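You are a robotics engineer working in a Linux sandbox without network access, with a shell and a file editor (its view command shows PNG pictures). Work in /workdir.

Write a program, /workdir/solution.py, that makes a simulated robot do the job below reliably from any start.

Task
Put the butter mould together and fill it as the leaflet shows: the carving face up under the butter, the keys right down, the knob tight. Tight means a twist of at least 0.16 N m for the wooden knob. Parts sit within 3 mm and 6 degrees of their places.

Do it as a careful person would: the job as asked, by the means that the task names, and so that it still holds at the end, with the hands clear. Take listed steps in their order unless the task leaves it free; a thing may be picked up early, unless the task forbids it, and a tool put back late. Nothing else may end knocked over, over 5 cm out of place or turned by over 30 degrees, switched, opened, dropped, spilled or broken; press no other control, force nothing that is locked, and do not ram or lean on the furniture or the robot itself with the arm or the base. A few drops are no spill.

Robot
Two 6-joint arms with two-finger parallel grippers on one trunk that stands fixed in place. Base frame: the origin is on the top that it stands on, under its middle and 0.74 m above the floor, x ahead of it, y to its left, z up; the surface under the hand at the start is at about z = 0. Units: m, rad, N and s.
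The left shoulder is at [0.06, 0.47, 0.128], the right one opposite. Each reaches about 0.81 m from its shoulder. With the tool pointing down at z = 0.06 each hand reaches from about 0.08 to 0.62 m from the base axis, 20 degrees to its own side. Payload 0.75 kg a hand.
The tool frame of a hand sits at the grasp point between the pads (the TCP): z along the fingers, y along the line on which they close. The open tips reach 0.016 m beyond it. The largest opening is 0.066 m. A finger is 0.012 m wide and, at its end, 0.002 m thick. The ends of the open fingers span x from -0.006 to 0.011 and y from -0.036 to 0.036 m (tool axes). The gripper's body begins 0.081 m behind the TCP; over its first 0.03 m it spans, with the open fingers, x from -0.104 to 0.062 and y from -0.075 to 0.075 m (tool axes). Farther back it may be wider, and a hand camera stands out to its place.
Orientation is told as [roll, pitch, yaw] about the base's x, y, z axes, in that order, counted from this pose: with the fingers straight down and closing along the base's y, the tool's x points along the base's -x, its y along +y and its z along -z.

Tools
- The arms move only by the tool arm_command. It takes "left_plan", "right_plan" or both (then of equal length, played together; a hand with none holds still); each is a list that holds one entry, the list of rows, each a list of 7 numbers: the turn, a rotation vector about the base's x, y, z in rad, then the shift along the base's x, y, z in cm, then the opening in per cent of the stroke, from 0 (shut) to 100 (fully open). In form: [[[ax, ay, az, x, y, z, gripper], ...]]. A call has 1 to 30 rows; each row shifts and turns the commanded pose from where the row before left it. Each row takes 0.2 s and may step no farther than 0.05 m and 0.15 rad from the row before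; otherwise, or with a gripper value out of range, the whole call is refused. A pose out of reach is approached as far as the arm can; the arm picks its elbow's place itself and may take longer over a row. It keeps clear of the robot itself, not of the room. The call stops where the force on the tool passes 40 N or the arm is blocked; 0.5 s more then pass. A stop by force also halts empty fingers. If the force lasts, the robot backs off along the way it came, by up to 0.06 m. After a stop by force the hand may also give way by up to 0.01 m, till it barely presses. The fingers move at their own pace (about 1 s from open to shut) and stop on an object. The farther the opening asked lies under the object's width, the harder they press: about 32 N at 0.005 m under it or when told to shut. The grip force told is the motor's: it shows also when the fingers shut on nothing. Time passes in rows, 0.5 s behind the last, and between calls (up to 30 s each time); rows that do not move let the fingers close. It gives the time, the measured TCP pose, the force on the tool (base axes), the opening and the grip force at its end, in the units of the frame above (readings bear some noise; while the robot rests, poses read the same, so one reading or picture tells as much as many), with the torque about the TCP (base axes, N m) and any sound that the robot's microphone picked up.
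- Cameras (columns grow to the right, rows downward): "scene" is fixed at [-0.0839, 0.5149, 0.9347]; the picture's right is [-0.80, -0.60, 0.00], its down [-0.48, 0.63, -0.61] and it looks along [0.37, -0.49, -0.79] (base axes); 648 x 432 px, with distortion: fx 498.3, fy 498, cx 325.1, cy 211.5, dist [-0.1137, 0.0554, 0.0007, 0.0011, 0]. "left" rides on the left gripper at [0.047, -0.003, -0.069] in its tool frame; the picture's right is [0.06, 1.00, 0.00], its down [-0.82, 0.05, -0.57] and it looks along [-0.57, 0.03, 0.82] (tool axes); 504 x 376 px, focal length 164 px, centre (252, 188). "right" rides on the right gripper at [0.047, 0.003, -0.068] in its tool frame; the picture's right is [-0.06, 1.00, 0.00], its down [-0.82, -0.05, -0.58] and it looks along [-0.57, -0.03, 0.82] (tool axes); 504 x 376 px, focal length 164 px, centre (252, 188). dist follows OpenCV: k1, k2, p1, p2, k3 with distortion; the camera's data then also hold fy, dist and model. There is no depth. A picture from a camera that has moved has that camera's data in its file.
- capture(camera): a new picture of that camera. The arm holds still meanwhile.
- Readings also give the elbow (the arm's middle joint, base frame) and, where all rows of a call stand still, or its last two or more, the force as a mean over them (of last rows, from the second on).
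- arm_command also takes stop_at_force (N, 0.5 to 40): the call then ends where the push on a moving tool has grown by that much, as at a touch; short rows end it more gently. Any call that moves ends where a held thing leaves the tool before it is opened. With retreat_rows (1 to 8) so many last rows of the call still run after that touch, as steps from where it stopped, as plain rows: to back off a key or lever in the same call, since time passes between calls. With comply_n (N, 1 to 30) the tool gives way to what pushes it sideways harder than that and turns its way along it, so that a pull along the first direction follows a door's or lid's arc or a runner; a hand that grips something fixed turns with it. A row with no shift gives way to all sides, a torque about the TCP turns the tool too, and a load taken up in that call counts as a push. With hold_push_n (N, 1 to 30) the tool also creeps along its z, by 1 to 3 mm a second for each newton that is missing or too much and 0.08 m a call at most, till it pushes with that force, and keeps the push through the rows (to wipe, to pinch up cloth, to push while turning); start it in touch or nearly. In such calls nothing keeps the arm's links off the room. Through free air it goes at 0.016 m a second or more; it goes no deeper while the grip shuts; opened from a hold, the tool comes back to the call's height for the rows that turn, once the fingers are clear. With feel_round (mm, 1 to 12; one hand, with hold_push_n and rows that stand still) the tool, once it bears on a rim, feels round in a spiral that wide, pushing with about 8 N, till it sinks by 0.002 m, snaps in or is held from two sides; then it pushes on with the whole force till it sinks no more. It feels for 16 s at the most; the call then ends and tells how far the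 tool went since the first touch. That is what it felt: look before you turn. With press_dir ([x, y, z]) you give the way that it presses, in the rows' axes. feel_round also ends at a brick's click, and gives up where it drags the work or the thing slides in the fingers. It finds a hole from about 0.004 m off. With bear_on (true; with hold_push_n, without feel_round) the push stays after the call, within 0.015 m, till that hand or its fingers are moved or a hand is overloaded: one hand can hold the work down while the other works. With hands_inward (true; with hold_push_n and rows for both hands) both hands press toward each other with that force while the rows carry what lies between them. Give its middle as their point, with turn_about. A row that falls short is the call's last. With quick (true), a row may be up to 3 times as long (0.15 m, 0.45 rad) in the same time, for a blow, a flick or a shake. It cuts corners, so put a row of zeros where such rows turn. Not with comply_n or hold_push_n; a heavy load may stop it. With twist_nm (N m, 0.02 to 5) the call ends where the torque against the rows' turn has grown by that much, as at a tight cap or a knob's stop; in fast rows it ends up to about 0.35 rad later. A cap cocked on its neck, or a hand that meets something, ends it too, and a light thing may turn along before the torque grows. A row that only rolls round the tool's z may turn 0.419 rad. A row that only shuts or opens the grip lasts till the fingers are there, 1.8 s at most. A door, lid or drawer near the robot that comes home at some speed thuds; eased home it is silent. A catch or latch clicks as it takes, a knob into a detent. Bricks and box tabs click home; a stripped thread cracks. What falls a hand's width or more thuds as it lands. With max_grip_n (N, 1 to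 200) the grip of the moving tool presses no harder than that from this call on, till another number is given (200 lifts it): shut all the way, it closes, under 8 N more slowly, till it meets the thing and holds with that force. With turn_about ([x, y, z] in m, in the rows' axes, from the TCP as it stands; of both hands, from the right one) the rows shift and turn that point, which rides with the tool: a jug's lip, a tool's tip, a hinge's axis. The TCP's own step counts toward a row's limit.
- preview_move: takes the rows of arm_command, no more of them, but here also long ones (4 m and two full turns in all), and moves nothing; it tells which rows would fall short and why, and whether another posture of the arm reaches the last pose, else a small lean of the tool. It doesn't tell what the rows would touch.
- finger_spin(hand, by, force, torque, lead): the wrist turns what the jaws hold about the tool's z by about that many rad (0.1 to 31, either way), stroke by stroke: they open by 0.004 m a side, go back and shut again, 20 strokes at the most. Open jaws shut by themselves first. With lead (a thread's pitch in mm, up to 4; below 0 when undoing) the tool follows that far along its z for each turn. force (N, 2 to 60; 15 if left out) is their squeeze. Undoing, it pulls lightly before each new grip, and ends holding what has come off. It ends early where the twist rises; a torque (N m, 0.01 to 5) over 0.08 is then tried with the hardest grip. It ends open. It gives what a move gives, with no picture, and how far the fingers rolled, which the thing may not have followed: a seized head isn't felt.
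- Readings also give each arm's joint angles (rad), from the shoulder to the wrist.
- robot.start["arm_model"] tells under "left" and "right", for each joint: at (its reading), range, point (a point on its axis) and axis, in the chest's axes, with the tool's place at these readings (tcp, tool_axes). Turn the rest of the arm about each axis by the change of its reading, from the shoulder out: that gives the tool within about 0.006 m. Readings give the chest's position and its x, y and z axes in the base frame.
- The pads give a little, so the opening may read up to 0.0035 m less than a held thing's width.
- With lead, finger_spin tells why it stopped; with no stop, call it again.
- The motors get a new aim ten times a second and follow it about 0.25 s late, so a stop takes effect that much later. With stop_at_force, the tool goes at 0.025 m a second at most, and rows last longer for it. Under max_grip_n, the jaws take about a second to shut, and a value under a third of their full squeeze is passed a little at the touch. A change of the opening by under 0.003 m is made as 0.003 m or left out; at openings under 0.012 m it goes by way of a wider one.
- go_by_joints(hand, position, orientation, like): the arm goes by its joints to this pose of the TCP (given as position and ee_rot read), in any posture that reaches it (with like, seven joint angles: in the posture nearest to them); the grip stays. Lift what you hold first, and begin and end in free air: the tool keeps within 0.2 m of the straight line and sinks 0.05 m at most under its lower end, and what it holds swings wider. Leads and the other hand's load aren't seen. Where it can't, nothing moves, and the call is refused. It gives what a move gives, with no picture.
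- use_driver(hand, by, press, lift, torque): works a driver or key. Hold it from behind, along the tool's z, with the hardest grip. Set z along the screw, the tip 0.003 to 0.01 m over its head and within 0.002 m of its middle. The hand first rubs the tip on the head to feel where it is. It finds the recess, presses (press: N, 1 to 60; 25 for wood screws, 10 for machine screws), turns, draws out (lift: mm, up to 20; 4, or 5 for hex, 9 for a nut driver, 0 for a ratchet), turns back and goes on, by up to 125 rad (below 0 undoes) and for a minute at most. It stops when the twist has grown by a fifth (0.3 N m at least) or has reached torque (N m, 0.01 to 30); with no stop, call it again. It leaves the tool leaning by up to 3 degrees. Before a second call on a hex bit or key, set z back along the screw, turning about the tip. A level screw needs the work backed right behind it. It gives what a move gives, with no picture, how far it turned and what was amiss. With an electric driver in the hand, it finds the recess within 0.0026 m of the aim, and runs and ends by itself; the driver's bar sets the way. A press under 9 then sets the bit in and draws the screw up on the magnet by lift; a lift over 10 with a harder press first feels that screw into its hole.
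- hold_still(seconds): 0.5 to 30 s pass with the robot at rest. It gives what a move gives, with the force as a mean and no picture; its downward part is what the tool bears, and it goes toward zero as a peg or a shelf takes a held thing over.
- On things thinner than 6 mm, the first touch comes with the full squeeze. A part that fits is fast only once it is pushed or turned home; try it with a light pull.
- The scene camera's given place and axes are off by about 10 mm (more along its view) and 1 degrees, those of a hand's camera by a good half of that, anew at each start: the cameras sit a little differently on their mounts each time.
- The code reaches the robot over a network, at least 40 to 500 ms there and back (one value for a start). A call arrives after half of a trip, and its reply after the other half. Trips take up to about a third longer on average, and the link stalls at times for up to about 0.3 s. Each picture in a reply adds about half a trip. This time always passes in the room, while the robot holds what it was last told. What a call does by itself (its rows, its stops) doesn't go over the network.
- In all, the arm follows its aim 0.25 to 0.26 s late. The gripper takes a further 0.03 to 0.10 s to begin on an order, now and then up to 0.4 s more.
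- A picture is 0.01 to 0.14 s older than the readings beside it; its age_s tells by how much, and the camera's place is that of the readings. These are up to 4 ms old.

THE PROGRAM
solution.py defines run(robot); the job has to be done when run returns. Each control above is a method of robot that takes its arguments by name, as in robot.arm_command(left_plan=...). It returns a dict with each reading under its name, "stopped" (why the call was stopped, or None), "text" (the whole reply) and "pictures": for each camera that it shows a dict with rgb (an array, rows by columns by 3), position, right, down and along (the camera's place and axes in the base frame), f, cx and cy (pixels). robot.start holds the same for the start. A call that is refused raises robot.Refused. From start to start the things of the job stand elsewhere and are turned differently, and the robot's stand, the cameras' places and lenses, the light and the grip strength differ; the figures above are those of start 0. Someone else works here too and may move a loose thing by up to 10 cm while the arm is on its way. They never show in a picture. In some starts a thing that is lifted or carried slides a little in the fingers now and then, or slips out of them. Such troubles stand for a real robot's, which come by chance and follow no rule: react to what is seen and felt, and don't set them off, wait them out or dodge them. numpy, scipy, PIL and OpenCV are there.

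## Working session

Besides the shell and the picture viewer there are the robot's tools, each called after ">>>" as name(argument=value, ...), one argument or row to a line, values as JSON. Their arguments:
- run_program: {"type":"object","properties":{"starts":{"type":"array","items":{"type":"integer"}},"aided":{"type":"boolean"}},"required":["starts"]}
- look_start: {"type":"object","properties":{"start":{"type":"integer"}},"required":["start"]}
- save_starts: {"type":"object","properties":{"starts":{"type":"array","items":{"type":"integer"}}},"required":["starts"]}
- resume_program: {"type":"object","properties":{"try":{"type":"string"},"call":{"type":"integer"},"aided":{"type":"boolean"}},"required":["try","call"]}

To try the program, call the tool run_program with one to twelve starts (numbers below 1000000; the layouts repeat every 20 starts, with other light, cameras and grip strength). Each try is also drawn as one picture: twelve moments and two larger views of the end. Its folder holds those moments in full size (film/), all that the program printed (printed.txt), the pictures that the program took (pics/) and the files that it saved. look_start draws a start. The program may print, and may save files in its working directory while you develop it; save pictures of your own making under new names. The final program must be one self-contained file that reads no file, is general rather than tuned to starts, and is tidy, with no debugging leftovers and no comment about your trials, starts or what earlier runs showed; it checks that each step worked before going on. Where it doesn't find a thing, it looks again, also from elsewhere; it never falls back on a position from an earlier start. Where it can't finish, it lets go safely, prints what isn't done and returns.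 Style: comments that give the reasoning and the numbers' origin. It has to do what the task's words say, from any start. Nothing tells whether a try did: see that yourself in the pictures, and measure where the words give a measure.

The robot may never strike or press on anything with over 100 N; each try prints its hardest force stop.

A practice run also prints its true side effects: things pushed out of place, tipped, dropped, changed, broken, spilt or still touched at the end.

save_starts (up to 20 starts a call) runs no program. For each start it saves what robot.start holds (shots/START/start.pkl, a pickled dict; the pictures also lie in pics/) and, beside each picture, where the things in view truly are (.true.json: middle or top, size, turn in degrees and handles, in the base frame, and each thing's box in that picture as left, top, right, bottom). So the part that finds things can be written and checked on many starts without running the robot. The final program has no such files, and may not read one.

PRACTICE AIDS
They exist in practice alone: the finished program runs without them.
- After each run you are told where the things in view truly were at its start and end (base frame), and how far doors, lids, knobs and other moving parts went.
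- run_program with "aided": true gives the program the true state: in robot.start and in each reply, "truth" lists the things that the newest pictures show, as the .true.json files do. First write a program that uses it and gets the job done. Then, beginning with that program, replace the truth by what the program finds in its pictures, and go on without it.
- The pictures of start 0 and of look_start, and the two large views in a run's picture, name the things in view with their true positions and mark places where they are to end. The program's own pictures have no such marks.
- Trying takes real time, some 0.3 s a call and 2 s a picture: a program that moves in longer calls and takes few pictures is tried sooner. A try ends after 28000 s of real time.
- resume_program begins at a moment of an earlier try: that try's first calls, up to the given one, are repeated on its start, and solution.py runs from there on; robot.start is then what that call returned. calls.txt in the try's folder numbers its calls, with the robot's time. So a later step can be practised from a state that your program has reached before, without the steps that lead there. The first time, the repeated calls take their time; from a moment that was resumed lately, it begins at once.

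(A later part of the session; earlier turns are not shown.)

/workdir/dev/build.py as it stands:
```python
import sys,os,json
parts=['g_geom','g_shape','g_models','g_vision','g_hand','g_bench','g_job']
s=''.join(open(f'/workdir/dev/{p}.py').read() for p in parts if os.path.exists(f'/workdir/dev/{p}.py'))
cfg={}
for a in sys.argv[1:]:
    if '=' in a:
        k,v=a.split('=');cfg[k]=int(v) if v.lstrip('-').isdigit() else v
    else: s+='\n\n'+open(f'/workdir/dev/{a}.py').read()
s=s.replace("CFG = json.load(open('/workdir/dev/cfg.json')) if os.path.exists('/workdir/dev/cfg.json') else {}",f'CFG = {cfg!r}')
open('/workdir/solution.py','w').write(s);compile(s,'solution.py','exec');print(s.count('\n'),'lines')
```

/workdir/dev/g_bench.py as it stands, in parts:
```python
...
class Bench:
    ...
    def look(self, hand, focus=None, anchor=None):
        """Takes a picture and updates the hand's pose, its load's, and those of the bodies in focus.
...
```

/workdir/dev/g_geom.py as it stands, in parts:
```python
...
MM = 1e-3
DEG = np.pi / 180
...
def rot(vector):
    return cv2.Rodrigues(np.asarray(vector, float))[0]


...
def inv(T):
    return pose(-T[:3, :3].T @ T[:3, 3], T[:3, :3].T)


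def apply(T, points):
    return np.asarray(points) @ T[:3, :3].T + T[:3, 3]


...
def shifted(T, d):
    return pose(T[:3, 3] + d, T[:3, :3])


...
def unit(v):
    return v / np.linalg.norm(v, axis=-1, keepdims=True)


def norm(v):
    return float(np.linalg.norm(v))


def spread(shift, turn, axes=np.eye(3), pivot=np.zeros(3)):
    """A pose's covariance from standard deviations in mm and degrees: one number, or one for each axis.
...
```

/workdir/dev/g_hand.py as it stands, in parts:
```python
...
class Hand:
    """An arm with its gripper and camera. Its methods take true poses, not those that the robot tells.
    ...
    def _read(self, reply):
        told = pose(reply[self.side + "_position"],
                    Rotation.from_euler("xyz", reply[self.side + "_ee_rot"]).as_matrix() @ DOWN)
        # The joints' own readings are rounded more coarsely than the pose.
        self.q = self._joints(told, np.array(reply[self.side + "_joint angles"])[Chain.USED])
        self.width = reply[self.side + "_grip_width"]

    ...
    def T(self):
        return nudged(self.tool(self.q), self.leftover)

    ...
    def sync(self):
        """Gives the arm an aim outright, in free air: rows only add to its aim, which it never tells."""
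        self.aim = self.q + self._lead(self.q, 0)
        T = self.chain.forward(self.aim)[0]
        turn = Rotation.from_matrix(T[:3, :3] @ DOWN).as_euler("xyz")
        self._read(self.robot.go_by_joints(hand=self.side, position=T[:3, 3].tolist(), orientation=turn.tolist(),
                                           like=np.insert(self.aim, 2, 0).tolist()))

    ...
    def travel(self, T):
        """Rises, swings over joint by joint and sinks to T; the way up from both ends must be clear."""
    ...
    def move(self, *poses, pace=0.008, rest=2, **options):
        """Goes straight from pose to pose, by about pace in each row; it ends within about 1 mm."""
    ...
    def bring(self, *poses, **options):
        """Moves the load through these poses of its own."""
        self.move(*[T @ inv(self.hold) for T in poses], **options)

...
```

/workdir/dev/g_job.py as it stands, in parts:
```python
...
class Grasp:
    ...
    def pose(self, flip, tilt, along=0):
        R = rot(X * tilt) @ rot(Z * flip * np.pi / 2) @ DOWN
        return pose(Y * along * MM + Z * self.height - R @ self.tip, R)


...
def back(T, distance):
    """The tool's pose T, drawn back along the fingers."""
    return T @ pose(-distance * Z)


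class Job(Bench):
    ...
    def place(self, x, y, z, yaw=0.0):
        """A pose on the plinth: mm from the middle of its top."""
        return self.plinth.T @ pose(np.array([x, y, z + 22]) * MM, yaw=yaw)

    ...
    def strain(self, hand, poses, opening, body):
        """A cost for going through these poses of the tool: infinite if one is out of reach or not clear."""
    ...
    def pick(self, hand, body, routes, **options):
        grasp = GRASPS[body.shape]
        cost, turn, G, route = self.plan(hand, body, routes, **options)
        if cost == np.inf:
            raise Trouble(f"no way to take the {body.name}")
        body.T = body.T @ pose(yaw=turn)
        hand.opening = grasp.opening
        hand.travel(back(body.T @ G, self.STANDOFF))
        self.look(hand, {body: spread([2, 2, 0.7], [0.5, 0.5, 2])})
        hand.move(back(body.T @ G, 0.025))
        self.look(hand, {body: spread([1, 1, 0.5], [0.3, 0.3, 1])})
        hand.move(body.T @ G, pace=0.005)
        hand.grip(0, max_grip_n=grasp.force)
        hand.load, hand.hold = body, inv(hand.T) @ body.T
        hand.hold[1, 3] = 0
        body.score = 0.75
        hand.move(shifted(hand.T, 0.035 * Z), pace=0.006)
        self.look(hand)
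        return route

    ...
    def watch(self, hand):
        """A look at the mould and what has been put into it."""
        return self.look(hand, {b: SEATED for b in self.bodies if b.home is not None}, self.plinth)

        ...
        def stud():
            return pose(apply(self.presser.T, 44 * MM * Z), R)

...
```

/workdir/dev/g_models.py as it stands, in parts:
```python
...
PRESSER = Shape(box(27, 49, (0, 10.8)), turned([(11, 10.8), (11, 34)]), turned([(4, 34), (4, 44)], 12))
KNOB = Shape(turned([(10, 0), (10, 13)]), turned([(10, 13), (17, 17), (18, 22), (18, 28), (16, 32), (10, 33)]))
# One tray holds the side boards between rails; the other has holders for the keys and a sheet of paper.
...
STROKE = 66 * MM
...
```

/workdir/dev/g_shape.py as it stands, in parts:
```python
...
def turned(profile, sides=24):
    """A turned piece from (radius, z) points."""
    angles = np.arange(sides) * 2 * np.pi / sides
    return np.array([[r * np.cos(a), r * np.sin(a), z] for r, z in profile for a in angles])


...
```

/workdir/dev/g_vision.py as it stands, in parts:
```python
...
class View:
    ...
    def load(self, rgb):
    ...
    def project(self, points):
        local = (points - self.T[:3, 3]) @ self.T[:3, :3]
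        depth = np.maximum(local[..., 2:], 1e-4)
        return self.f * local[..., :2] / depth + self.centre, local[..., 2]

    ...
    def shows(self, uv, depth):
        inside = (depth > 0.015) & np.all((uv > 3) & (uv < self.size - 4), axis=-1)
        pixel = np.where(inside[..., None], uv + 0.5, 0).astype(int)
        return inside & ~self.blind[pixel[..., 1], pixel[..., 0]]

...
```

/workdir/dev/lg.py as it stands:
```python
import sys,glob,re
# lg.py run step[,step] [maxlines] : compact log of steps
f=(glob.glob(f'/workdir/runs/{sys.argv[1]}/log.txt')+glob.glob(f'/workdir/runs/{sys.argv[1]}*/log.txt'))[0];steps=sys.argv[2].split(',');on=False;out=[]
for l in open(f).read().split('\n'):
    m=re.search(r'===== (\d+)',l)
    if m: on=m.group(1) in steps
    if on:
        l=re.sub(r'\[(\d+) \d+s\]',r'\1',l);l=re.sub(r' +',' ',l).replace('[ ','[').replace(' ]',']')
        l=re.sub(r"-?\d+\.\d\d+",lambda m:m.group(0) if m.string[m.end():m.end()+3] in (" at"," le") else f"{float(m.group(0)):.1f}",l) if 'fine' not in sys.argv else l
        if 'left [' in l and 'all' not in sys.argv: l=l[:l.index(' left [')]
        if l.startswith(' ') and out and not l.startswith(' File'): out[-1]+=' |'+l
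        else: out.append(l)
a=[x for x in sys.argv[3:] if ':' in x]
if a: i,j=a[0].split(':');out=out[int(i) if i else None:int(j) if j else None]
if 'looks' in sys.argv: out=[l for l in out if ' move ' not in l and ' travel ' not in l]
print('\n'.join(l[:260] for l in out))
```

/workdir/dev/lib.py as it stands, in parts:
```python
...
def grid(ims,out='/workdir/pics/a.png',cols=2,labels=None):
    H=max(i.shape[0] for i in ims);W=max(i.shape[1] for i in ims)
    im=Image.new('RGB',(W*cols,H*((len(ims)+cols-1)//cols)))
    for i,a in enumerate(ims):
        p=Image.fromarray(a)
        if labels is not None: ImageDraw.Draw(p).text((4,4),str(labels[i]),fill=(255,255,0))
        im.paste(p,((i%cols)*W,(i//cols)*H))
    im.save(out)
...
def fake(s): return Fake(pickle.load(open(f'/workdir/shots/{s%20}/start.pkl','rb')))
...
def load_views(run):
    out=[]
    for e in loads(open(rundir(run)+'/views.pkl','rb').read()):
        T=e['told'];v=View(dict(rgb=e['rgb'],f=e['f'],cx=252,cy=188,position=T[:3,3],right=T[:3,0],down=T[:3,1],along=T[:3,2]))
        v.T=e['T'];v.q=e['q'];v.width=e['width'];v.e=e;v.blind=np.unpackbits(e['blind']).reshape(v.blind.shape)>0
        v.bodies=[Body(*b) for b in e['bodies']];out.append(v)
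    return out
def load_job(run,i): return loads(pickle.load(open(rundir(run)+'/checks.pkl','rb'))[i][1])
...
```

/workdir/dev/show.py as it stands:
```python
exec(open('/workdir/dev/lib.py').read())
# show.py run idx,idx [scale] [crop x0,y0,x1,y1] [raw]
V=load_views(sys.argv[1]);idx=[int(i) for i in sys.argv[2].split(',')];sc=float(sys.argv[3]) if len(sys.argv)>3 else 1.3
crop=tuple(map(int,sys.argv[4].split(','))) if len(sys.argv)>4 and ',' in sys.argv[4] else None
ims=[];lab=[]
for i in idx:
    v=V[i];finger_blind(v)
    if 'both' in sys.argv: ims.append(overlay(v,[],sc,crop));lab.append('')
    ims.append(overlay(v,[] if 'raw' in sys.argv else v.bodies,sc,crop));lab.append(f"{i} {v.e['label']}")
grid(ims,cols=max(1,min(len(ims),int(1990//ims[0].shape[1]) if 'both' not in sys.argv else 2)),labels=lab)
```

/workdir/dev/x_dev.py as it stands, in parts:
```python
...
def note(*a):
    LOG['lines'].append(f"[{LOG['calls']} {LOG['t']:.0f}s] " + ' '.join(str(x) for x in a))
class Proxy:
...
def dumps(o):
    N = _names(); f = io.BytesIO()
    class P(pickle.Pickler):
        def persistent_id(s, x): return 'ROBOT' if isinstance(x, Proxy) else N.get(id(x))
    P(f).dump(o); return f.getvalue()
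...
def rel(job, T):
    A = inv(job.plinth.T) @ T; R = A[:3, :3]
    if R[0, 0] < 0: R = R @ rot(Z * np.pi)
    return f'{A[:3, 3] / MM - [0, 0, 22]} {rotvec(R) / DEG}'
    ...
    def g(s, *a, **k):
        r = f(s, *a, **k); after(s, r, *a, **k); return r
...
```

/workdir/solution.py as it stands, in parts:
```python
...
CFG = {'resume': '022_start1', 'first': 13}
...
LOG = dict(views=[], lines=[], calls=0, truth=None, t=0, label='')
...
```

View /workdir/start0/pics/000_scene.png

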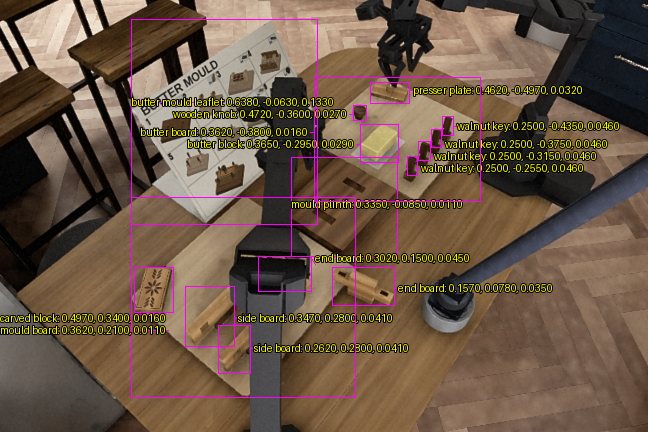

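```bash
cd /workdir && python3 -c "
import json
for t in json.load(open('shots/1/pics/000_scene.true.json'))['things']: print(t)
" | cut -c1-400; python3 dev/lg.py 023 13 | cut -c1-230 | tail -60; tail -5 runs/023_start1/calls.txt | cut -c1-300
```

```text
{'name': 'mould plinth', 'centre': [0.335, 0.015, 0.011], 'size': [0.22, 0.18, 0.022], 'yaw': -90.0, 'tilt': 0, 'foot_top_z': [0.0, 0.022], 'box': [268, 211, 329, 248]}
{'name': 'end board', 'centre': [0.302, 0.25, 0.045], 'size': [0.018, 0.128, 0.07], 'yaw': -90.0, 'tilt': 0, 'foot_top_z': [0.01, 0.08], 'box': [262, 242, 292, 262]}
{'name': 'side board', 'centre': [0.262, 0.38, 0.041], 'size': [0.18, 0.012, 0.062], 'yaw': -90.0, 'tilt': 0, 'foot_top_z': [0.01, 0.072], 'box': [251, 255, 281, 296]}
{'name': 'end board', 'centre': [0.302, 0.18, 0.045], 'size': [0.018, 0.128, 0.07], 'yaw': -90.0, 'tilt': 0, 'foot_top_z': [0.01, 0.08], 'box': [271, 233, 292, 252]}
{'name': 'side board', 'centre': [0.347, 0.38, 0.041], 'size': [0.18, 0.012, 0.062], 'yaw': -90.0, 'tilt': 0, 'foot_top_z': [0.01, 0.072], 'box': [233, 248, 263, 289]}
{'name': 'walnut key', 'centre': [0.25, -0.155, 0.046], 'size': [0.007, 0.019, 0.072], 'yaw': -90.0, 'tilt': 0, 'foot_top_z': [0.01, 0.082], 'box': [333, 198, 337, 209]}
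{'name': 'walnut key', 'centre': [0.25, -0.215, 0.046], 'size': [0.007, 0.019, 0.072], 'yaw': -90.0, 'tilt': 0, 'foot_top_z': [0.01, 0.082], 'box': [339, 192, 343, 203]}
{'name': 'walnut key', 'centre': [0.25, -0.275, 0.046], 'size': [0.007, 0.019, 0.072], 'yaw': -90.0, 'tilt': 0, 'foot_top_z': [0.01, 0.082], 'box': [345, 186, 349, 196]}
{'name': 'walnut key', 'centre': [0.25, -0.335, 0.046], 'size': [0.007, 0.019, 0.072], 'yaw': -90.0, 'tilt': 0, 'foot_top_z': [0.01, 0.082], 'box': [350, 180, 354, 191]}
{'name': 'carved block', 'centre': [0.453, 0.277, 0.016], 'size': [0.099, 0.055, 0.012], 'yaw': 24.0, 'tilt': 0, 'foot_top_z': [0.01, 0.022], 'box': [228, 245, 256, 256]}
{'name': 'butter block', 'centre': [0.365, -0.195, 0.029], 'size': [0.096, 0.052, 0.038], 'yaw': -90.0, 'tilt': 0, 'foot_top_z': [0.01, 0.048], 'box': [310, 189, 326, 207]}
{'name': 'presser plate', 'centre': [0.334, -0.331, 0.032], 'size': [0.098, 0.054, 0.044], 'yaw': -70.0, 'tilt': 0, 'foot_top_z': [0.01, 0.054], 'box': [329, 181, 343, 195]}
{'name': 'wooden knob', 'centre': [0.472, -0.26, 0.027], 'size': [0.036, 0.036, 0.033], 'yaw': -90.0, 'tilt': 0, 'foot_top_z': [0.01, 0.043], 'box': [300, 182, 307, 188]}
{'name': 'butter board', 'centre': [0.362, -0.28, 0.016], 'size': [0.35, 0.33, 0.032], 'yaw': -90.0, 'tilt': 0, 'foot_top_z': [0.0, 0.032], 'box': [297, 170, 372, 222]}
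{'name': 'mould board', 'centre': [0.362, 0.31, 0.011], 'size': [0.35, 0.33, 0.022], 'yaw': -90.0, 'tilt': 0, 'foot_top_z': [0.0, 0.022], 'box': [196, 229, 313, 305]}
{'name': 'butter mould leaflet', 'centre': [0.636, 0.022, 0.133], 'size': [0.42, 0.193, 0.265], 'yaw': -90.0, 'tilt': 0, 'foot_top_z': [0.0, 0.265], 'box': [195, 139, 278, 242]}
349 ===== 13 knob
349 plan left knob inf None None
349 plan right knob 0.0 0.0 z [0. 0. -1.] x [-0. 1. 0.]
350 travel r off [-1.0 1.8 -2.9] [-0.2 -0.3 -0.1] q2 1.5 F [-2.0, -1.4, 1.9]
351 look#0 0.80 | knob 0.76 at [139.1 -275.1 -11.5] [0.4 -2.7 -5.9]
352 move r off [-1.1 2.3 -2.4] [0.1 -0.5 0.2] q2 1.5 F [2.7, 1.2, 3.3]
353 look#1 0.77 | knob 0.71 at [139.2 -274.2 -11.1] [0.3 -2.7 -6.0]
354 move r off [-0.9 2.1 -2.1] [-0.0 -0.1 0.2] q2 1.6 F [0.8, -0.1, 3.7]
355 grip 0 -> 0.0 25.7
356 move r off [-0.8 0.5 -2.5] [0.0 -0.1 -0.1] q2 1.5 F [-0.7, -0.6, -5.7]
357 look#2 0.77 | load 0.70 at [138.3 -273.4 21.6] [0.3 -2.7 -6.1] tips [-0.1 5.3 15.6] [0.1 -0.2 0.0]
358 travel r off [-3.5 0.4 -1.1] [0.1 0.1 0.3] q2 1.5 F [-2.1, -8.0, 1.2]
359 look#3 0.76 | load 0.68 at [-139.3 -38.0 8.7] [0.9 0.4 45.4] tips [-0.1 5.3 15.6] [0.1 -0.2 0.0] | e 0.57 at [0.1 -0.1 0.0 0.0 0.8 0.4] | e 0.66 at [0.2 -0.5 0. 0.6 0.6 -0.4]
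360 move r off [-2.1 1.6 -2.1] [0.2 0.2 -0.0] q2 1.5 F [1.0, 2.0, 2.5]
361 look#4 0.79 | load 0.63 at [-138.9 -36.5 -15.2] [3.0 1.9 44.9] tips [0.2 4.6 15.2] [-3.0 -0.6 0.1] | e 0.43 at [0.0 0.0 0.0 -0.1 0.1 -0.1] | e 0.00 at [0. 0. 0. -0. -0. -0.]
362 move r off [-2.9 2.5 4.8] [0.8 -0.1 0.4] q2 1.5 F [-4.4, -12.4, 9.8]
363 look#5 0.81 | load 0.59 at [-137.6 -36.8 -18.4] [0.8 -0.5 45.6] tips [0.2 4.6 15.2] [-3.0 -0.6 0.1] | e 0.49 at [0.1 0.0 0.0 0.0 0.4 -0.1] | e 0.00 at [0. 0. 0. -0. -0. -0.]
364 grip 0.1 -> 0.1 0.1
365 move r off [-3.0 0.6 -3.4] [0.1 0.2 0.2] q2 1.5 F [-1.2, -2.3, -4.1]
366 look#6 0.74 | knob 0.64 at [-136.1 -37.6 -18.6] [0.8 -0.5 45.6]
367 travel r off [-1.0 1.1 -1.9] [0.3 -0.1 0.1] q2 2.1 F [5.5, 0.4, 2.5]
367 plan left knob 0.3 0.0 z [0. 0. -1.] x [-0. 1. 0.]
368 travel l off [-0.0 -2.1 0.9] [-0.7 -0.4 0.1] q2 1.1 F [-1.6, 3.7, 0.9]
369 look#7 0.72 | knob 0.64 at [-135.6 -38.7 -18.6] [0.7 -0.6 45.4]
370 move l off [-0.7 -0.1 0.6] [-0.5 -0.1 -0.0] q2 1.2 F [-0.4, -1.6, 3.1]
371 look#8 0.68 | knob 0.55 at [-135.8 -38.3 -19.0] [0.6 -0.7 45.4]
372 move l off [-0.2 -0.9 0.3] [-0.3 0.1 -0.0] q2 1.2 F [-0.6, -0.1, 3.1]
373 grip 0 -> 0.0 26.1
374 move l off [-0.2 1.9 -3.9] [0.4 0.0 -0.1] q2 1.2 F [0.7, -0.1, -4.8]
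375 look#9 0.67 | load 0.70 at [-137.4 -36.4 11.7] [4.5 0.7 45.4] tips [0.5 3.5 17.8] [-3.9 0.1 0.1]
377 travel l off [-1.1 -0.7 -0.1] [-0.1 0.1 0.0] q2 0.6 F [1.0, -1.9, 2.6]
378 look#10 0.84 | load 0.67 at [-0.3 0. 122.3] [-0.5 -0.2 -89.9] tips [0.5 3.4 17.8] [-3.9 0.1 0.1] | e 0.77 at [0.3 -0.1 -0.0 0.4 0.5 0.2] | e 0.69 at [0.1 0.1 0.0 0.3 -0.3 -0.3]
379 move l off [0.9 -0.6 -4.] [-0.1 0.0 0.3] q2 0.7 F [11.7, -16.0, 3.8]
380 look#11 0.84 | load 0.67 at [0.4 0.5 96.9] [-0.2 -0.1 -89.7] tips [0.5 3.4 17.8] [-3.9 0.1 0.1] | e 0.76 at [0.2 -0.1 -0.1 0.4 0.6 0.1] | e 0.71 at [0.1 0.1 0.1 0.4 -0.3 -0.1]
381 move l off [0.6 -0.9 4.7] [-0.7 -0.3 0.1] q2 0.7 F [9.2, -13.8, 8.2]
382 look#12 0.83 | load 0.67 at [0.2 0.3 95.0] [-0.4 -0.7 -89.8] tips [0.5 3.4 17.8] [-3.9 0.1 0.1] | e 0.74 at [0.2 -0.3 0. 0.4 0.7 0.2] | e 0.75 at [0.2 -0.1 -0.1 -0.3 -0.5 -0.3]
382 off [1.1 0.5 1.2]
383 move l off [-1.1 0.7 -2.3] [-0.0 -0.2 0.1] q2 0.7 F [-6.5, 11.9, -3.6]
384 move l off [0.0 -1.0 4.3] [-0.8 -0.6 0.3] q2 0.8 F [5.6, -8.9, 16.6]
385 look#13 0.83 | load 0.66 at [-0.9 0.4 93.1] [-0.2 -1.3 -89.8] tips [0.5 3.4 17.8] [-3.9 0.1 0.1] | e 0.73 at [0.2 -0.1 -0.0 0.1 0.6 0.1] | e 0.74 at [0.2 -0.1 -0.0 -0.3 -0.4 -0.1]
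385 off [-0.4 1.0 -1.2]
386 move l off [-1.3 0.8 -0.8] [-0.1 -0.1 0.1] q2 0.7 F [-8.9, 13.5, -4.9]
387 move l off [0.1 -1.0 3.6] [-0.4 -0.4 0.2] q2 0.7 F [3.3, -5.7, 13.8]
388 look#14 0.84 | load 0.68 at [-0.5 0. 93.0] [-0.4 -0.4 -89.8] tips [0.5 3.6 18.2] [-3.5 0.2 0.1] | e 0.74 at [0.5 -0.1 0.0 0.2 -0.2 0.3] | e 0.74 at [0.3 -0.2 -0.1 -0.4 -0.5 0.1]
388 off [-0.9 -0.0 -1.2]
389 move l off [-0.3 0.9 -3.1] [0.3 -0.0 0.1] q2 0.7 F [-5.5, 8.9, -4.8]
390 STOPPED finger_spin the grip shut on nothing
390 finger_spin {'hand': 'left', 'by': 6.3, 'force': 15, 'torque': 0.2, 'lead': 1.5} t: 929.0 | left_position: [0.3, 0.0, 0.2] | left_ee_rot: [0.1, -0.1, 2.2] | left_contact_force: [-3.8, 4.9, -1.4] | left_mean force: [-3.4, 5.2, 
391 look#15 0.83 | k 0.24 at [-0.3 -0.1 -2.9 0.2 -0.2 0.1]
392 STOPPED finger_spin the jaws are shut, and hold nothing
392 finger_spin {'hand': 'left', 'by': 6.3, 'force': 15, 'torque': 0.2, 'lead': 1.5} t: 932.5 | left_position: [0.3, 0.0, 0.2] | left_ee_rot: [0.1, -0.1, 2.2] | left_contact_force: [-2.3, 3.5, -2.0] | left_mean force: [-2.6, 3.5, 
393 look#16 0.83 | k 0.21 at [0.4 -0.3 -1.7 0.3 0.2 -0.]
394 STOPPED finger_spin the jaws are shut, and hold nothing
394 finger_spin {'hand': 'left', 'by': 6.3, 'force': 15, 'torque': 0.2, 'lead': 1.5} t: 936.0 | left_position: [0.3, 0.0, 0.2] | left_ee_rot: [0.1, -0.1, 2.2] | left_contact_force: [-2.1, 2.0, -1.1] | left_mean force: [-1.6, 2.9, 
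395 look#17 0.82 | k 0.20 at [0.8 -0.7 -0.3 0.3 0.3 -0.1]
396 STOPPED finger_spin the jaws are shut, and hold nothing
396 finger_spin {'hand': 'left', 'by': 6.3, 'force': 15, 'torque': 0.2, 'lead': 1.5} t: 939.4 | left_position: [0.3, 0.0, 0.2] | left_ee_rot: [0.1, -0.1, 2.2] | left_contact_force: [-2.5, 2.0, 0.2] | left_mean force: [-1.1, 2.2, -
397 look#18 0.83 | k 0.20 at [0.5 -0.5 -1.9 0.1 0.1 0.]

393 933.0 s capture
394 936.0 s finger_spin
395 936.5 s capture
396 939.4 s finger_spin
397 939.9 s capture
```

```bash
cd /workdir && python3 dev/show.py 023 0,1,7,8,10,12 4 172,110,332,300 raw; ls pics | head -50
```

```text
a.png
b.png
c.png
sheet0.png
sheet1.png
```

View /workdir/pics/a.png

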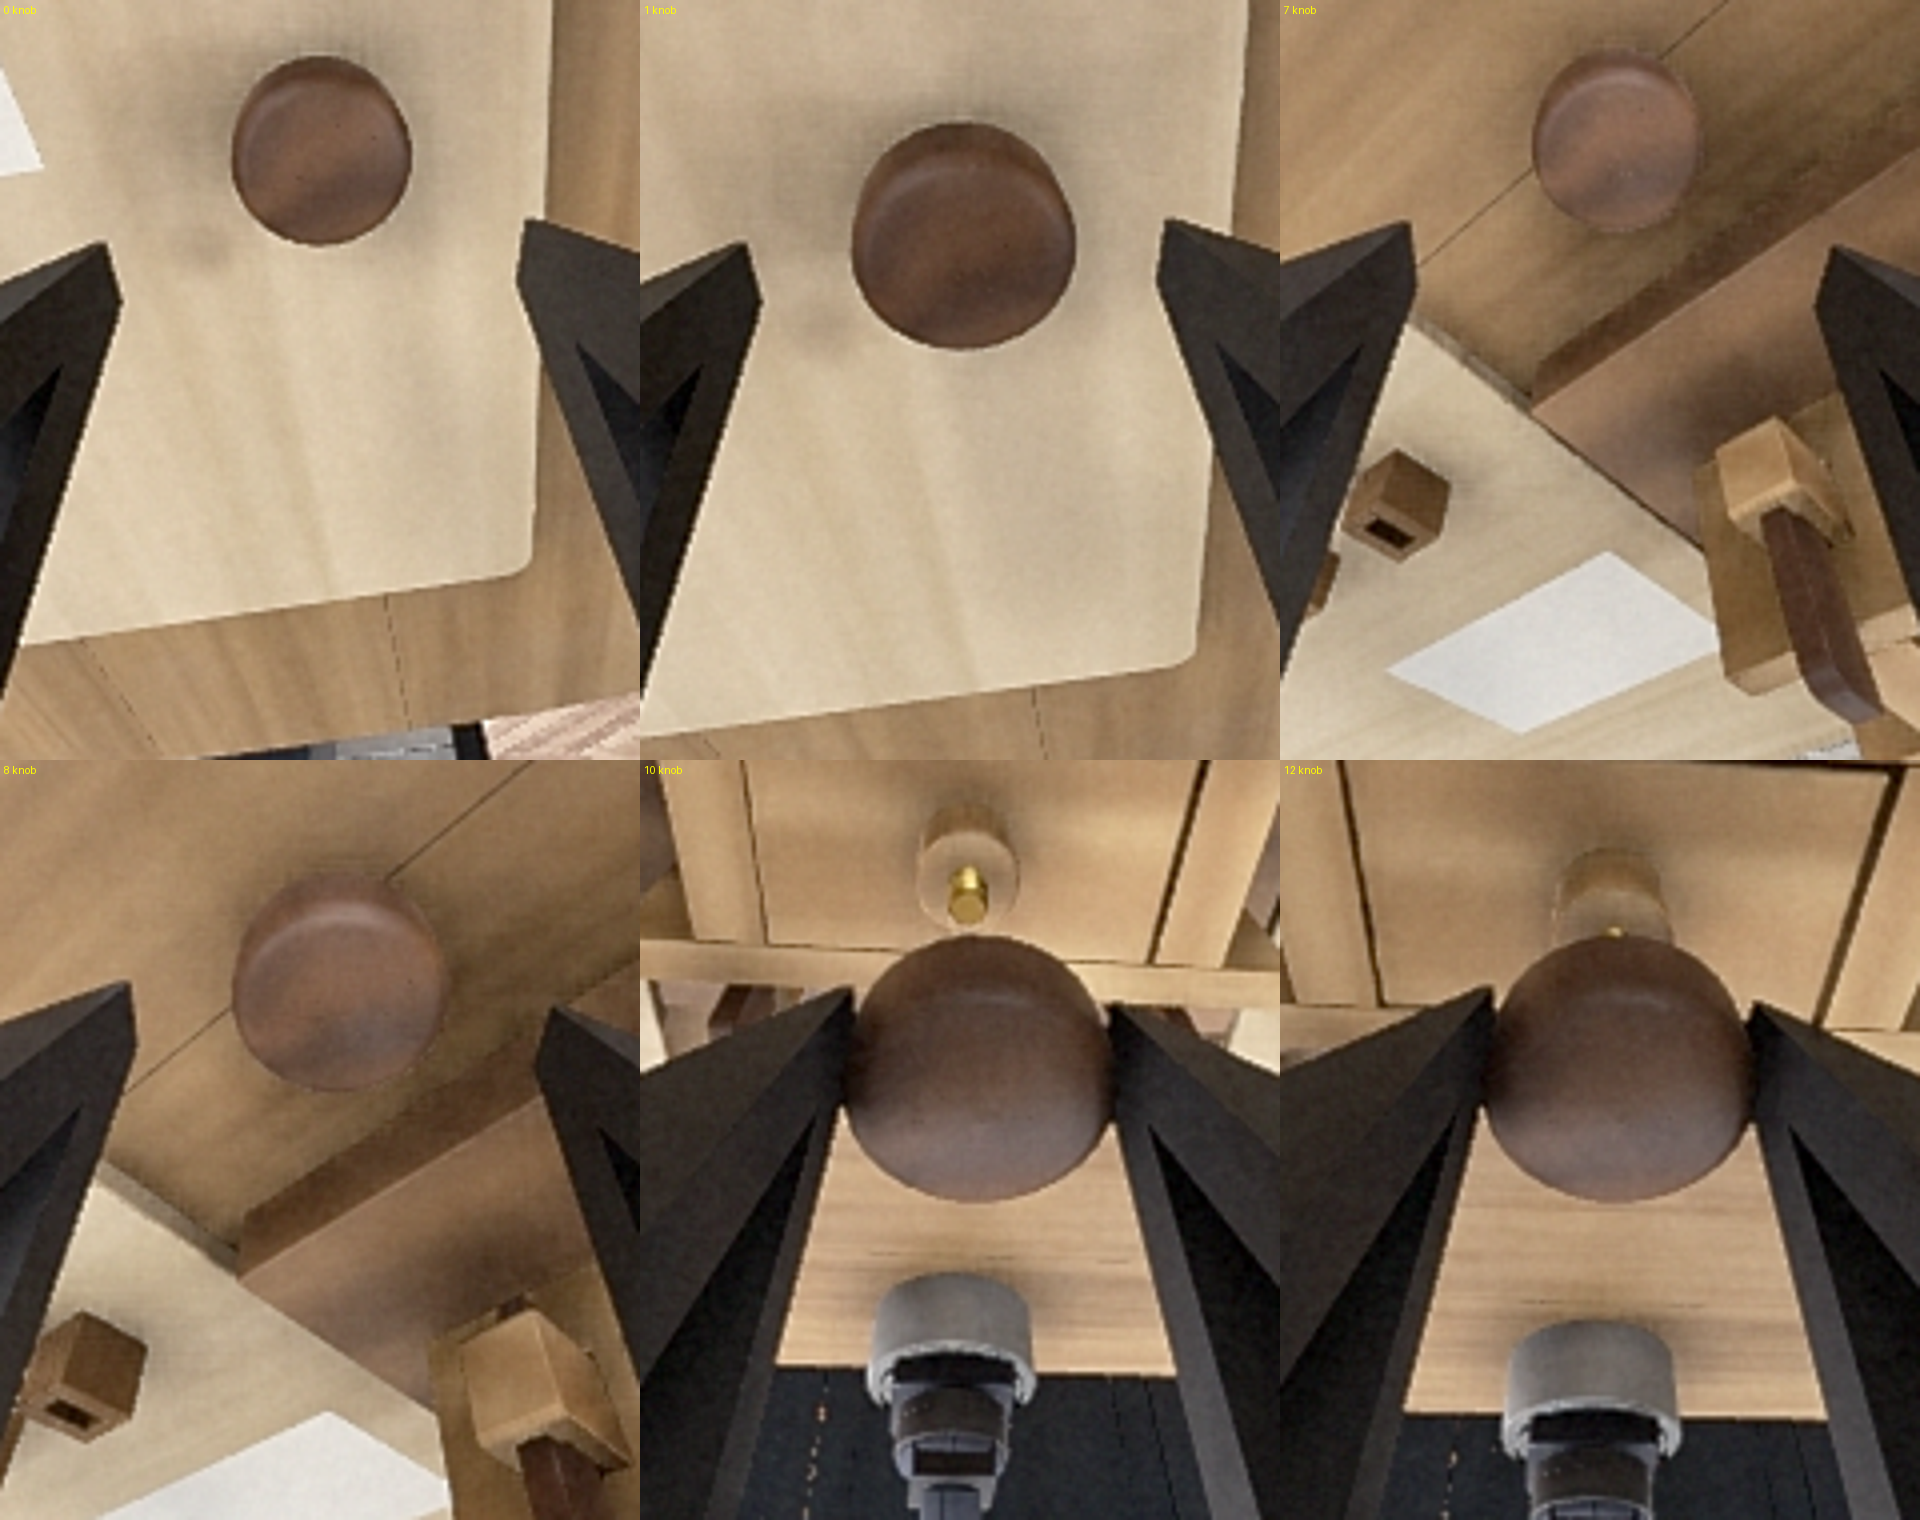

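```bash
cd /workdir && cat > dev/t14.py <<'EOF'
exec(open('/workdir/dev/lib.py').read())
V=load_views('023');ims=[]
S=[v for v in load_views('022_start1') if 'glance' in v.e['label']][-18:]
J=load_job('022_start1',1)
K=J.knob;print(rel(J,K.T))
for v in S:
    uv,d=v.project(apply(K.T,np.array([[0,0,.016]])))
    if v.shows(uv,d)[0] and d[0]<0.3:
        e=v.T[:3,3]-apply(K.T,[0,0,.016]);el=np.arcsin(unit(e)[2])/DEG
        # rectified view looking straight at the knob
        w=-unit(e);r=unit(np.cross(w,Z));dn=np.cross(w,r);g=np.arange(-28,28,0.125)*MM
        P=apply(K.T,[0,0,.016])+g[None,:,None]*r+g[:,None,None]*dn
        im=cv2.remap(v.rgb,v.project(P)[0].astype(np.float32),None,cv2.INTER_CUBIC);ims.append((el,norm(e),im))
ims.sort(key=lambda t:t[0]);grid([i[2] for i in ims],cols=4,labels=[f'{i[0]:.0f} {i[1]:.2f}' for i in ims])
EOF
python3 dev/t14.py
```

```text
[ 138.48 -275.49  -13.07] [ 0.47 -2.87 -5.72]
```

View /workdir/pics/a.png

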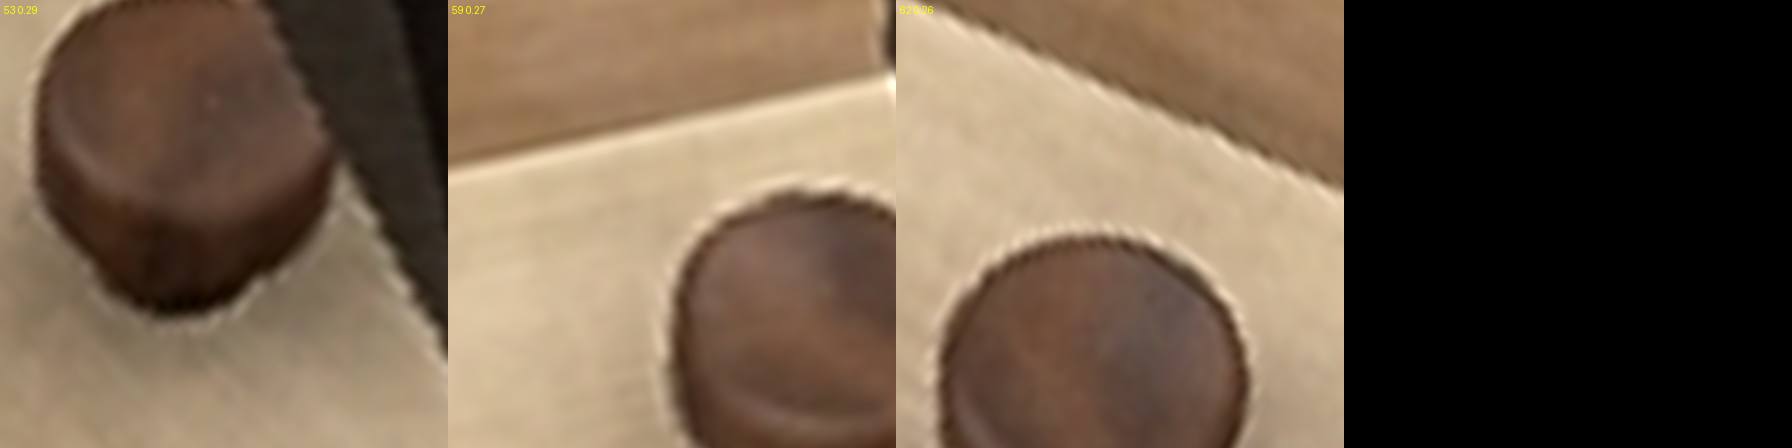

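```bash
cd /workdir && grep -h " travel " runs/022_start1/log.txt | sed -E 's/ +/ /g' | cut -c1-110 | awk 'NR>22' | head -70; python3 - <<'EOF'
exec(open('/workdir/dev/lib.py').read())
h=Hand(fake(1),'left');print(h.chain.range, h.chain.axis, h.chain.point)
EOF
```

```text
[44 123s] travel r off [-1.79 1.35 0.18] [ 0.23 -0.4 0.23] q2 2.10 F [5.4, 0.7, 2.3]
[45 158s] travel l off [ 2.39 -2.52 3.13] [-0.4 -0.81 -0.02] q2 2.08 F [-1.6, 2.0, 0.7]
[53 177s] travel l off [-0.84 0.01 1.25] [ 0.02 -0.33 -0.1 ] q2 0.88 F [-2.2, 3.8, 1.3]
[63 198s] travel l off [-1.55 -1.11 0.11] [ 0.03 -0.3 -0.11] q2 0.79 F [-6.4, 9.9, -2.8]
[65 205s] travel l off [-0.08 0.02 1.67] [-0.42 -0.19 0.11] q2 1.87 F [0.2, -0.3, 3.3]
[73 222s] travel l off [-0.51 -1.95 2.42] [-0.18 -0.44 0. ] q2 1.42 F [-2.2, 2.2, 1.0]
[83 243s] travel l off [0.06 0.17 0.32] [ 0.14 -0.11 -0.25] q2 0.77 F [-6.2, 9.7, -2.5]
[85 251s] travel l off [0.09 0.18 0.75] [-0.06 -0.08 0.13] q2 1.55 F [-2.7, 0.9, 2.4]
[94 272s] travel l off [-0.4 -0.8 0.23] [-0.44 -0.39 0.11] q2 1.32 F [-5.9, 7.9, -3.2]
[108 302s] travel l off [-0.97 0.77 -0.41] [ 0.16 -0.11 0.08] q2 0.79 F [-7.5, 11.9, -3.9]
[110 310s] travel l off [ 0.42 2.14 -0.43] [ 0.12 -0.09 0.39] q2 2.44 F [-0.9, -0.1, 3.2]
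[119 330s] travel l off [-0.29 -1.76 -1.51] [-0.01 -0.15 0.03] q2 1.14 F [-8.3, 9.4, -1.3]
[150 385s] travel l off [ 1.04 0.39 -1.89] [-0.11 0.04 0.16] q2 0.78 F [-7.5, 12.8, -4.4]
[152 393s] travel l off [ 1.63 0.21 -1.39] [ 0.14 -0.08 0.37] q2 2.18 F [-1.6, 0.1, 2.8]
[160 412s] travel l off [-0.41 -1.86 -0.89] [-0.31 -0.21 0.14] q2 1.72 F [-3.5, 5.1, 0.0]
[196 476s] travel l off [ 0.52 0.72 -0.84] [-0.08 -0.09 0.31] q2 0.80 F [-7.7, 12.6, -5.2]
[198 482s] travel l off [ 2.86 2.56 -0.12] [ 0.28 -0.25 -0.01] q2 2.11 F [5.6, -1.5, 3.8]
[199 489s] travel r off [ 0.07 -1.14 -0.64] [ 0.29 -0.2 -0.13] q2 2.24 F [2.1, -0.6, 4.4]
[207 507s] travel r off [-1.53 0.21 -0.06] [-0.25 -0.25 0. ] q2 0.71 F [-2.3, -3.8, 0.0]
[221 534s] travel r off [-1.31 0.28 -2.54] [-0.3 0.11 0.32] q2 0.74 F [-9.5, -13.6, -5.6]
[223 542s] travel r off [ 1.01 2.73 -1.08] [ 0.49 -0.21 0.3 ] q2 1.76 F [0.5, 1.0, 3.9]
[232 566s] travel r off [-3.32 0.11 -1.09] [-0.11 0.03 0.32] q2 0.76 F [-3.4, -6.1, -1.4]
[249 598s] travel r off [-1.23 0.18 -2.79] [-0.21 0.02 0.24] q2 0.75 F [-5.8, -10.2, -4.8]
[251 606s] travel r off [-0.27 1.27 -0.55] [ 0.17 -0.13 0.27] q2 2.21 F [-0.1, 0.5, 2.3]
[259 624s] travel r off [-0.67 0.01 -0.75] [-0.04 -0.15 0.19] q2 0.94 F [-2.9, -5.0, -0.1]
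[279 659s] travel r off [-1.03 0.99 -2.47] [-0.17 -0.02 0.22] q2 0.73 F [-6.2, -10.7, -4.7]
[281 667s] travel r off [-0.23 0.4 -1.04] [ 0.24 -0.2 0.3 ] q2 2.30 F [0.5, 1.6, 4.1]
[290 691s] travel r off [-0.45 0.74 -1.23] [-0.07 -0.09 0.08] q2 0.95 F [-5.3, -10.5, -1.5]
[307 722s] travel r off [-2.2 1.05 -2.73] [0.32 0.11 0.07] q2 0.77 F [-4.9, -7.9, -1.7]
[309 729s] travel r off [-1.82 1.2 -1.81] [ 0.22 -0.12 0.04] q2 1.78 F [-1.3, -1.1, 2.3]
[317 747s] travel r off [-1.02 2.4 -1.06] [ 0.01 -0.14 0.04] q2 0.60 F [3.2, 4.7, 2.3]
[327 769s] travel r off [-1.41 1.78 -2.29] [ 0.19 -0. 0.01] q2 0.75 F [2.5, 4.0, -2.3]
[330 778s] travel r off [-0.86 1.4 -2.61] [-0.04 -0.18 0.06] q2 2.08 F [-0.2, -0.5, 2.2]
[338 796s] travel r off [-2.44 -0.15 -2.06] [ 0.05 -0.09 0.14] q2 0.93 F [-0.3, -0.2, 2.0]
[348 817s] travel r off [-1.73 0.93 -2.17] [-0.15 -0.11 0.07] q2 0.74 F [-2.0, -4.6, -0.3]
[[-3.05  3.05]
 [-1.82  1.22]
 [ 0.03  3.11]
 [-3.05  3.05]
 [-1.83  2.2 ]
 [-3.05  3.05]] [[ 0.    0.   -1.  ]
 [ 0.78  0.63  0.  ]
 [ 0.78  0.63  0.  ]
 [-0.62  0.77 -0.11]
 [ 0.78  0.63 -0.  ]
 [ 0.01 -0.01  1.  ]] [[0.06 0.47 0.08]
 [0.06 0.47 0.13]
 [0.14 0.37 0.41]
 [0.26 0.22 0.43]
 [0.33 0.14 0.44]
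 [0.32 0.14 0.34]]
```

```bash
cd /workdir && python3 - <<'EOF'
import re
p='dev/g_job.py';s=open(p).read()
s=s.replace("""        hand.opening = grasp.opening
        hand.travel(back""","""        hand.opening = grasp.opening
        hand.sync()
        hand.travel(back""")
open(p,'w').write(s)
p='dev/g_models.py';s=open(p).read()
s=s.replace("turned([(10, 13), (17, 17), (18, 22), (18, 28), (16, 32), (10, 33)])","turned([(10, 12), (16, 15), (18, 19), (18, 28), (17, 30.5), (15, 32), (10, 33)])")
open(p,'w').write(s)
EOF
cat > dev/x_knob.py <<'EOF'
def _tr():
    return [(t['centre'],t['yaw'],t['tilt']) for t in LOG['truth'] or [] if 'knob' in t['name'] or 'presser' in t['name']]
def _check(s, hand, stud):
    shift=np.zeros(3)
    for i in range(4):
        T=stud();hand.bring(shifted(T,shift-4*MM*Z),pace=0.0025);miss=(T-hand.T@hand.hold)[:3,3];s.watch(hand)
        off=(hand.load.T-stud())[:3,3];note('off',off/MM,_tr())
        if off[2]<-0.003 or norm(off[:2])<0.001 or i==3: break
        shift+=0.5*miss*[1,1,0];hand.bring(shifted(stud(),shift+6*MM*Z),rest=1)
    LOG['job']=dumps(s);open('job.pkl','wb').write(LOG['job'])
    for i in range(CFG.get('spins',6)):
        r=hand.robot.finger_spin(hand=hand.side,by=6.3,force=15,torque=0.22,lead=CFG.get('lead',15)/10);hand._read(r);note(r['text'].replace('\n',' | ')[-420:])
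        if hand.load: hand.load.home=hand.load.T;hand.load=None
        s.look(hand,{s.knob:spread([1,1,4],[0.1,0.1,1])},s.plinth);note(_tr(),hand.q)
    hand.aim=hand.q;hand.opening=STROKE
    hand.move(back(hand.T,0.06));hand.sync()
    for az,el,d in ((90,5,0.075),(60,15,0.075),(120,25,0.07),(90,45,0.06)):
        c=s.place(0,0,100)[:3,3];e=np.array([np.cos(az*DEG)*np.cos(el*DEG),np.sin(az*DEG)*np.cos(el*DEG),np.sin(el*DEG)])
        best=None
        for dd in (d,d+0.015,d+0.03,d+0.05):
          for up in range(0,50,5):
            for roll in (0,180,90,-90):
                w=-e;r=unit(np.cross(w,Z));C=pose(c+dd*e,np.c_[r,np.cross(w,r),w]@rot(Z*roll*DEG)@rot(X*up*DEG));T=C@inv(hand.mount)
                if best is None and s.strain(hand,[T,shifted(T,0.03*Z)],STROKE,None)<2: best=T;note('view',az,el,dd,up,roll)
        if best is not None: hand.travel(best);s.watch(hand)
Job.CHECK=_check
EOF
python3 dev/build.py x_dev x_knob resume=022_start1 first=13
```

```text
1357 lines
```

>>> resume_program(
  try="022_start1",
  call=349,
  aided=true,
)

```text
start 1: the program ran to its end; ended at 959 s after 50 calls; force stops 0; side effects: none; picture: runs/024_start1/film.png
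truly, at the start (base frame, m): mould plinth middle [0.335, 0.015, 0.011], turned -90.0 degrees; end board middle [0.302, 0.25, 0.045], turned -90.0 degrees; side board middle [0.262, 0.38, 0.041], turned -90.0 degrees; end board middle [0.302, 0.18, 0.045], turned -90.0 degrees; side board middle [0.347, 0.38, 0.041], turned -90.0 degrees; walnut key middle [0.25, -0.155, 0.046], turned -90.0 degrees; walnut key middle [0.25, -0.215, 0.046], turned -90.0 degrees; walnut key middle [0.25, -0.275, 0.046], turned -90.0 degrees; walnut key middle [0.25, -0.335, 0.046], turned -90.0 degrees; carved block middle [0.453, 0.277, 0.016], turned 24.0 degrees; butter block middle [0.365, -0.195, 0.029], turned -90.0 degrees; presser plate middle [0.334, -0.331, 0.032], turned -70.0 degrees; wooden knob middle [0.472, -0.26, 0.027], turned -90.0 degrees; butter board middle [0.362, -0.28, 0.016], turned -90.0 degrees; mould board middle [0.362, 0.31, 0.011], turned -90.0 degrees; butter mould leaflet middle [0.636, 0.022, 0.133], turned -90.0 degrees
truly, at the end (base frame, m): mould plinth middle [0.335, 0.015, 0.011], turned -90.0 degrees; end board middle [0.335, -0.044, 0.049], turned -90.0 degrees; side board middle [0.369, 0.016, 0.053], turned -90.0 degrees; end board middle [0.334, 0.075, 0.049], turned -90.0 degrees; side board middle [0.3, 0.015, 0.053], turned -90.0 degrees; walnut key middle [0.385, 0.075, 0.066], turned -90.0 degrees; walnut key middle [0.284, 0.074, 0.066], turned 90.0 degrees; walnut key middle [0.385, -0.044, 0.066], turned -90.0 degrees; walnut key middle [0.284, -0.044, 0.066], turned 90.0 degrees; butter block middle [0.333, 0.014, 0.053], turned -90.0 degrees; presser plate middle [0.333, 0.017, 0.094], turned -90.0 degrees; wooden knob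 middle [0.333, 0.017, 0.128], turned 157.0 degrees; butter board middle [0.362, -0.28, 0.016], turned -90.0 degrees; butter mould leaflet middle [0.636, 0.022, 0.133], turned -90.0 degrees; mould board middle [0.362, 0.31, 0.011], turned -90.0 degrees
~^^^^^^^^^^^^
  File "solution.py", line 1347, in _check
    hand.move(back(hand.T,0.06));hand.sync()
    ~~~~~~~~~^^^^^^^^^^^^^^^^^^^
  File "solution.py", line 1286, in g
    r = f(s, *a, **k); after(s, r, *a, **k); return r
  File "solution.py", line 678, in move
    path.append(self._reach(nudged(here, step * (i + 1) / count), path[-1]))
                ~~~~~~~~~~~^^^^^^^^^^^^^^^^^^^^^^^^^^^^^^^^^^^^^^^^^^^^^^^^
  File "solution.py", line 649, in _reach
    raise Trouble(f"the {self.side} arm cannot reach {T[:3, 3].round(2)}")
<run_path>.Trouble: the left arm cannot reach [0.35 0.03 0.23]
```

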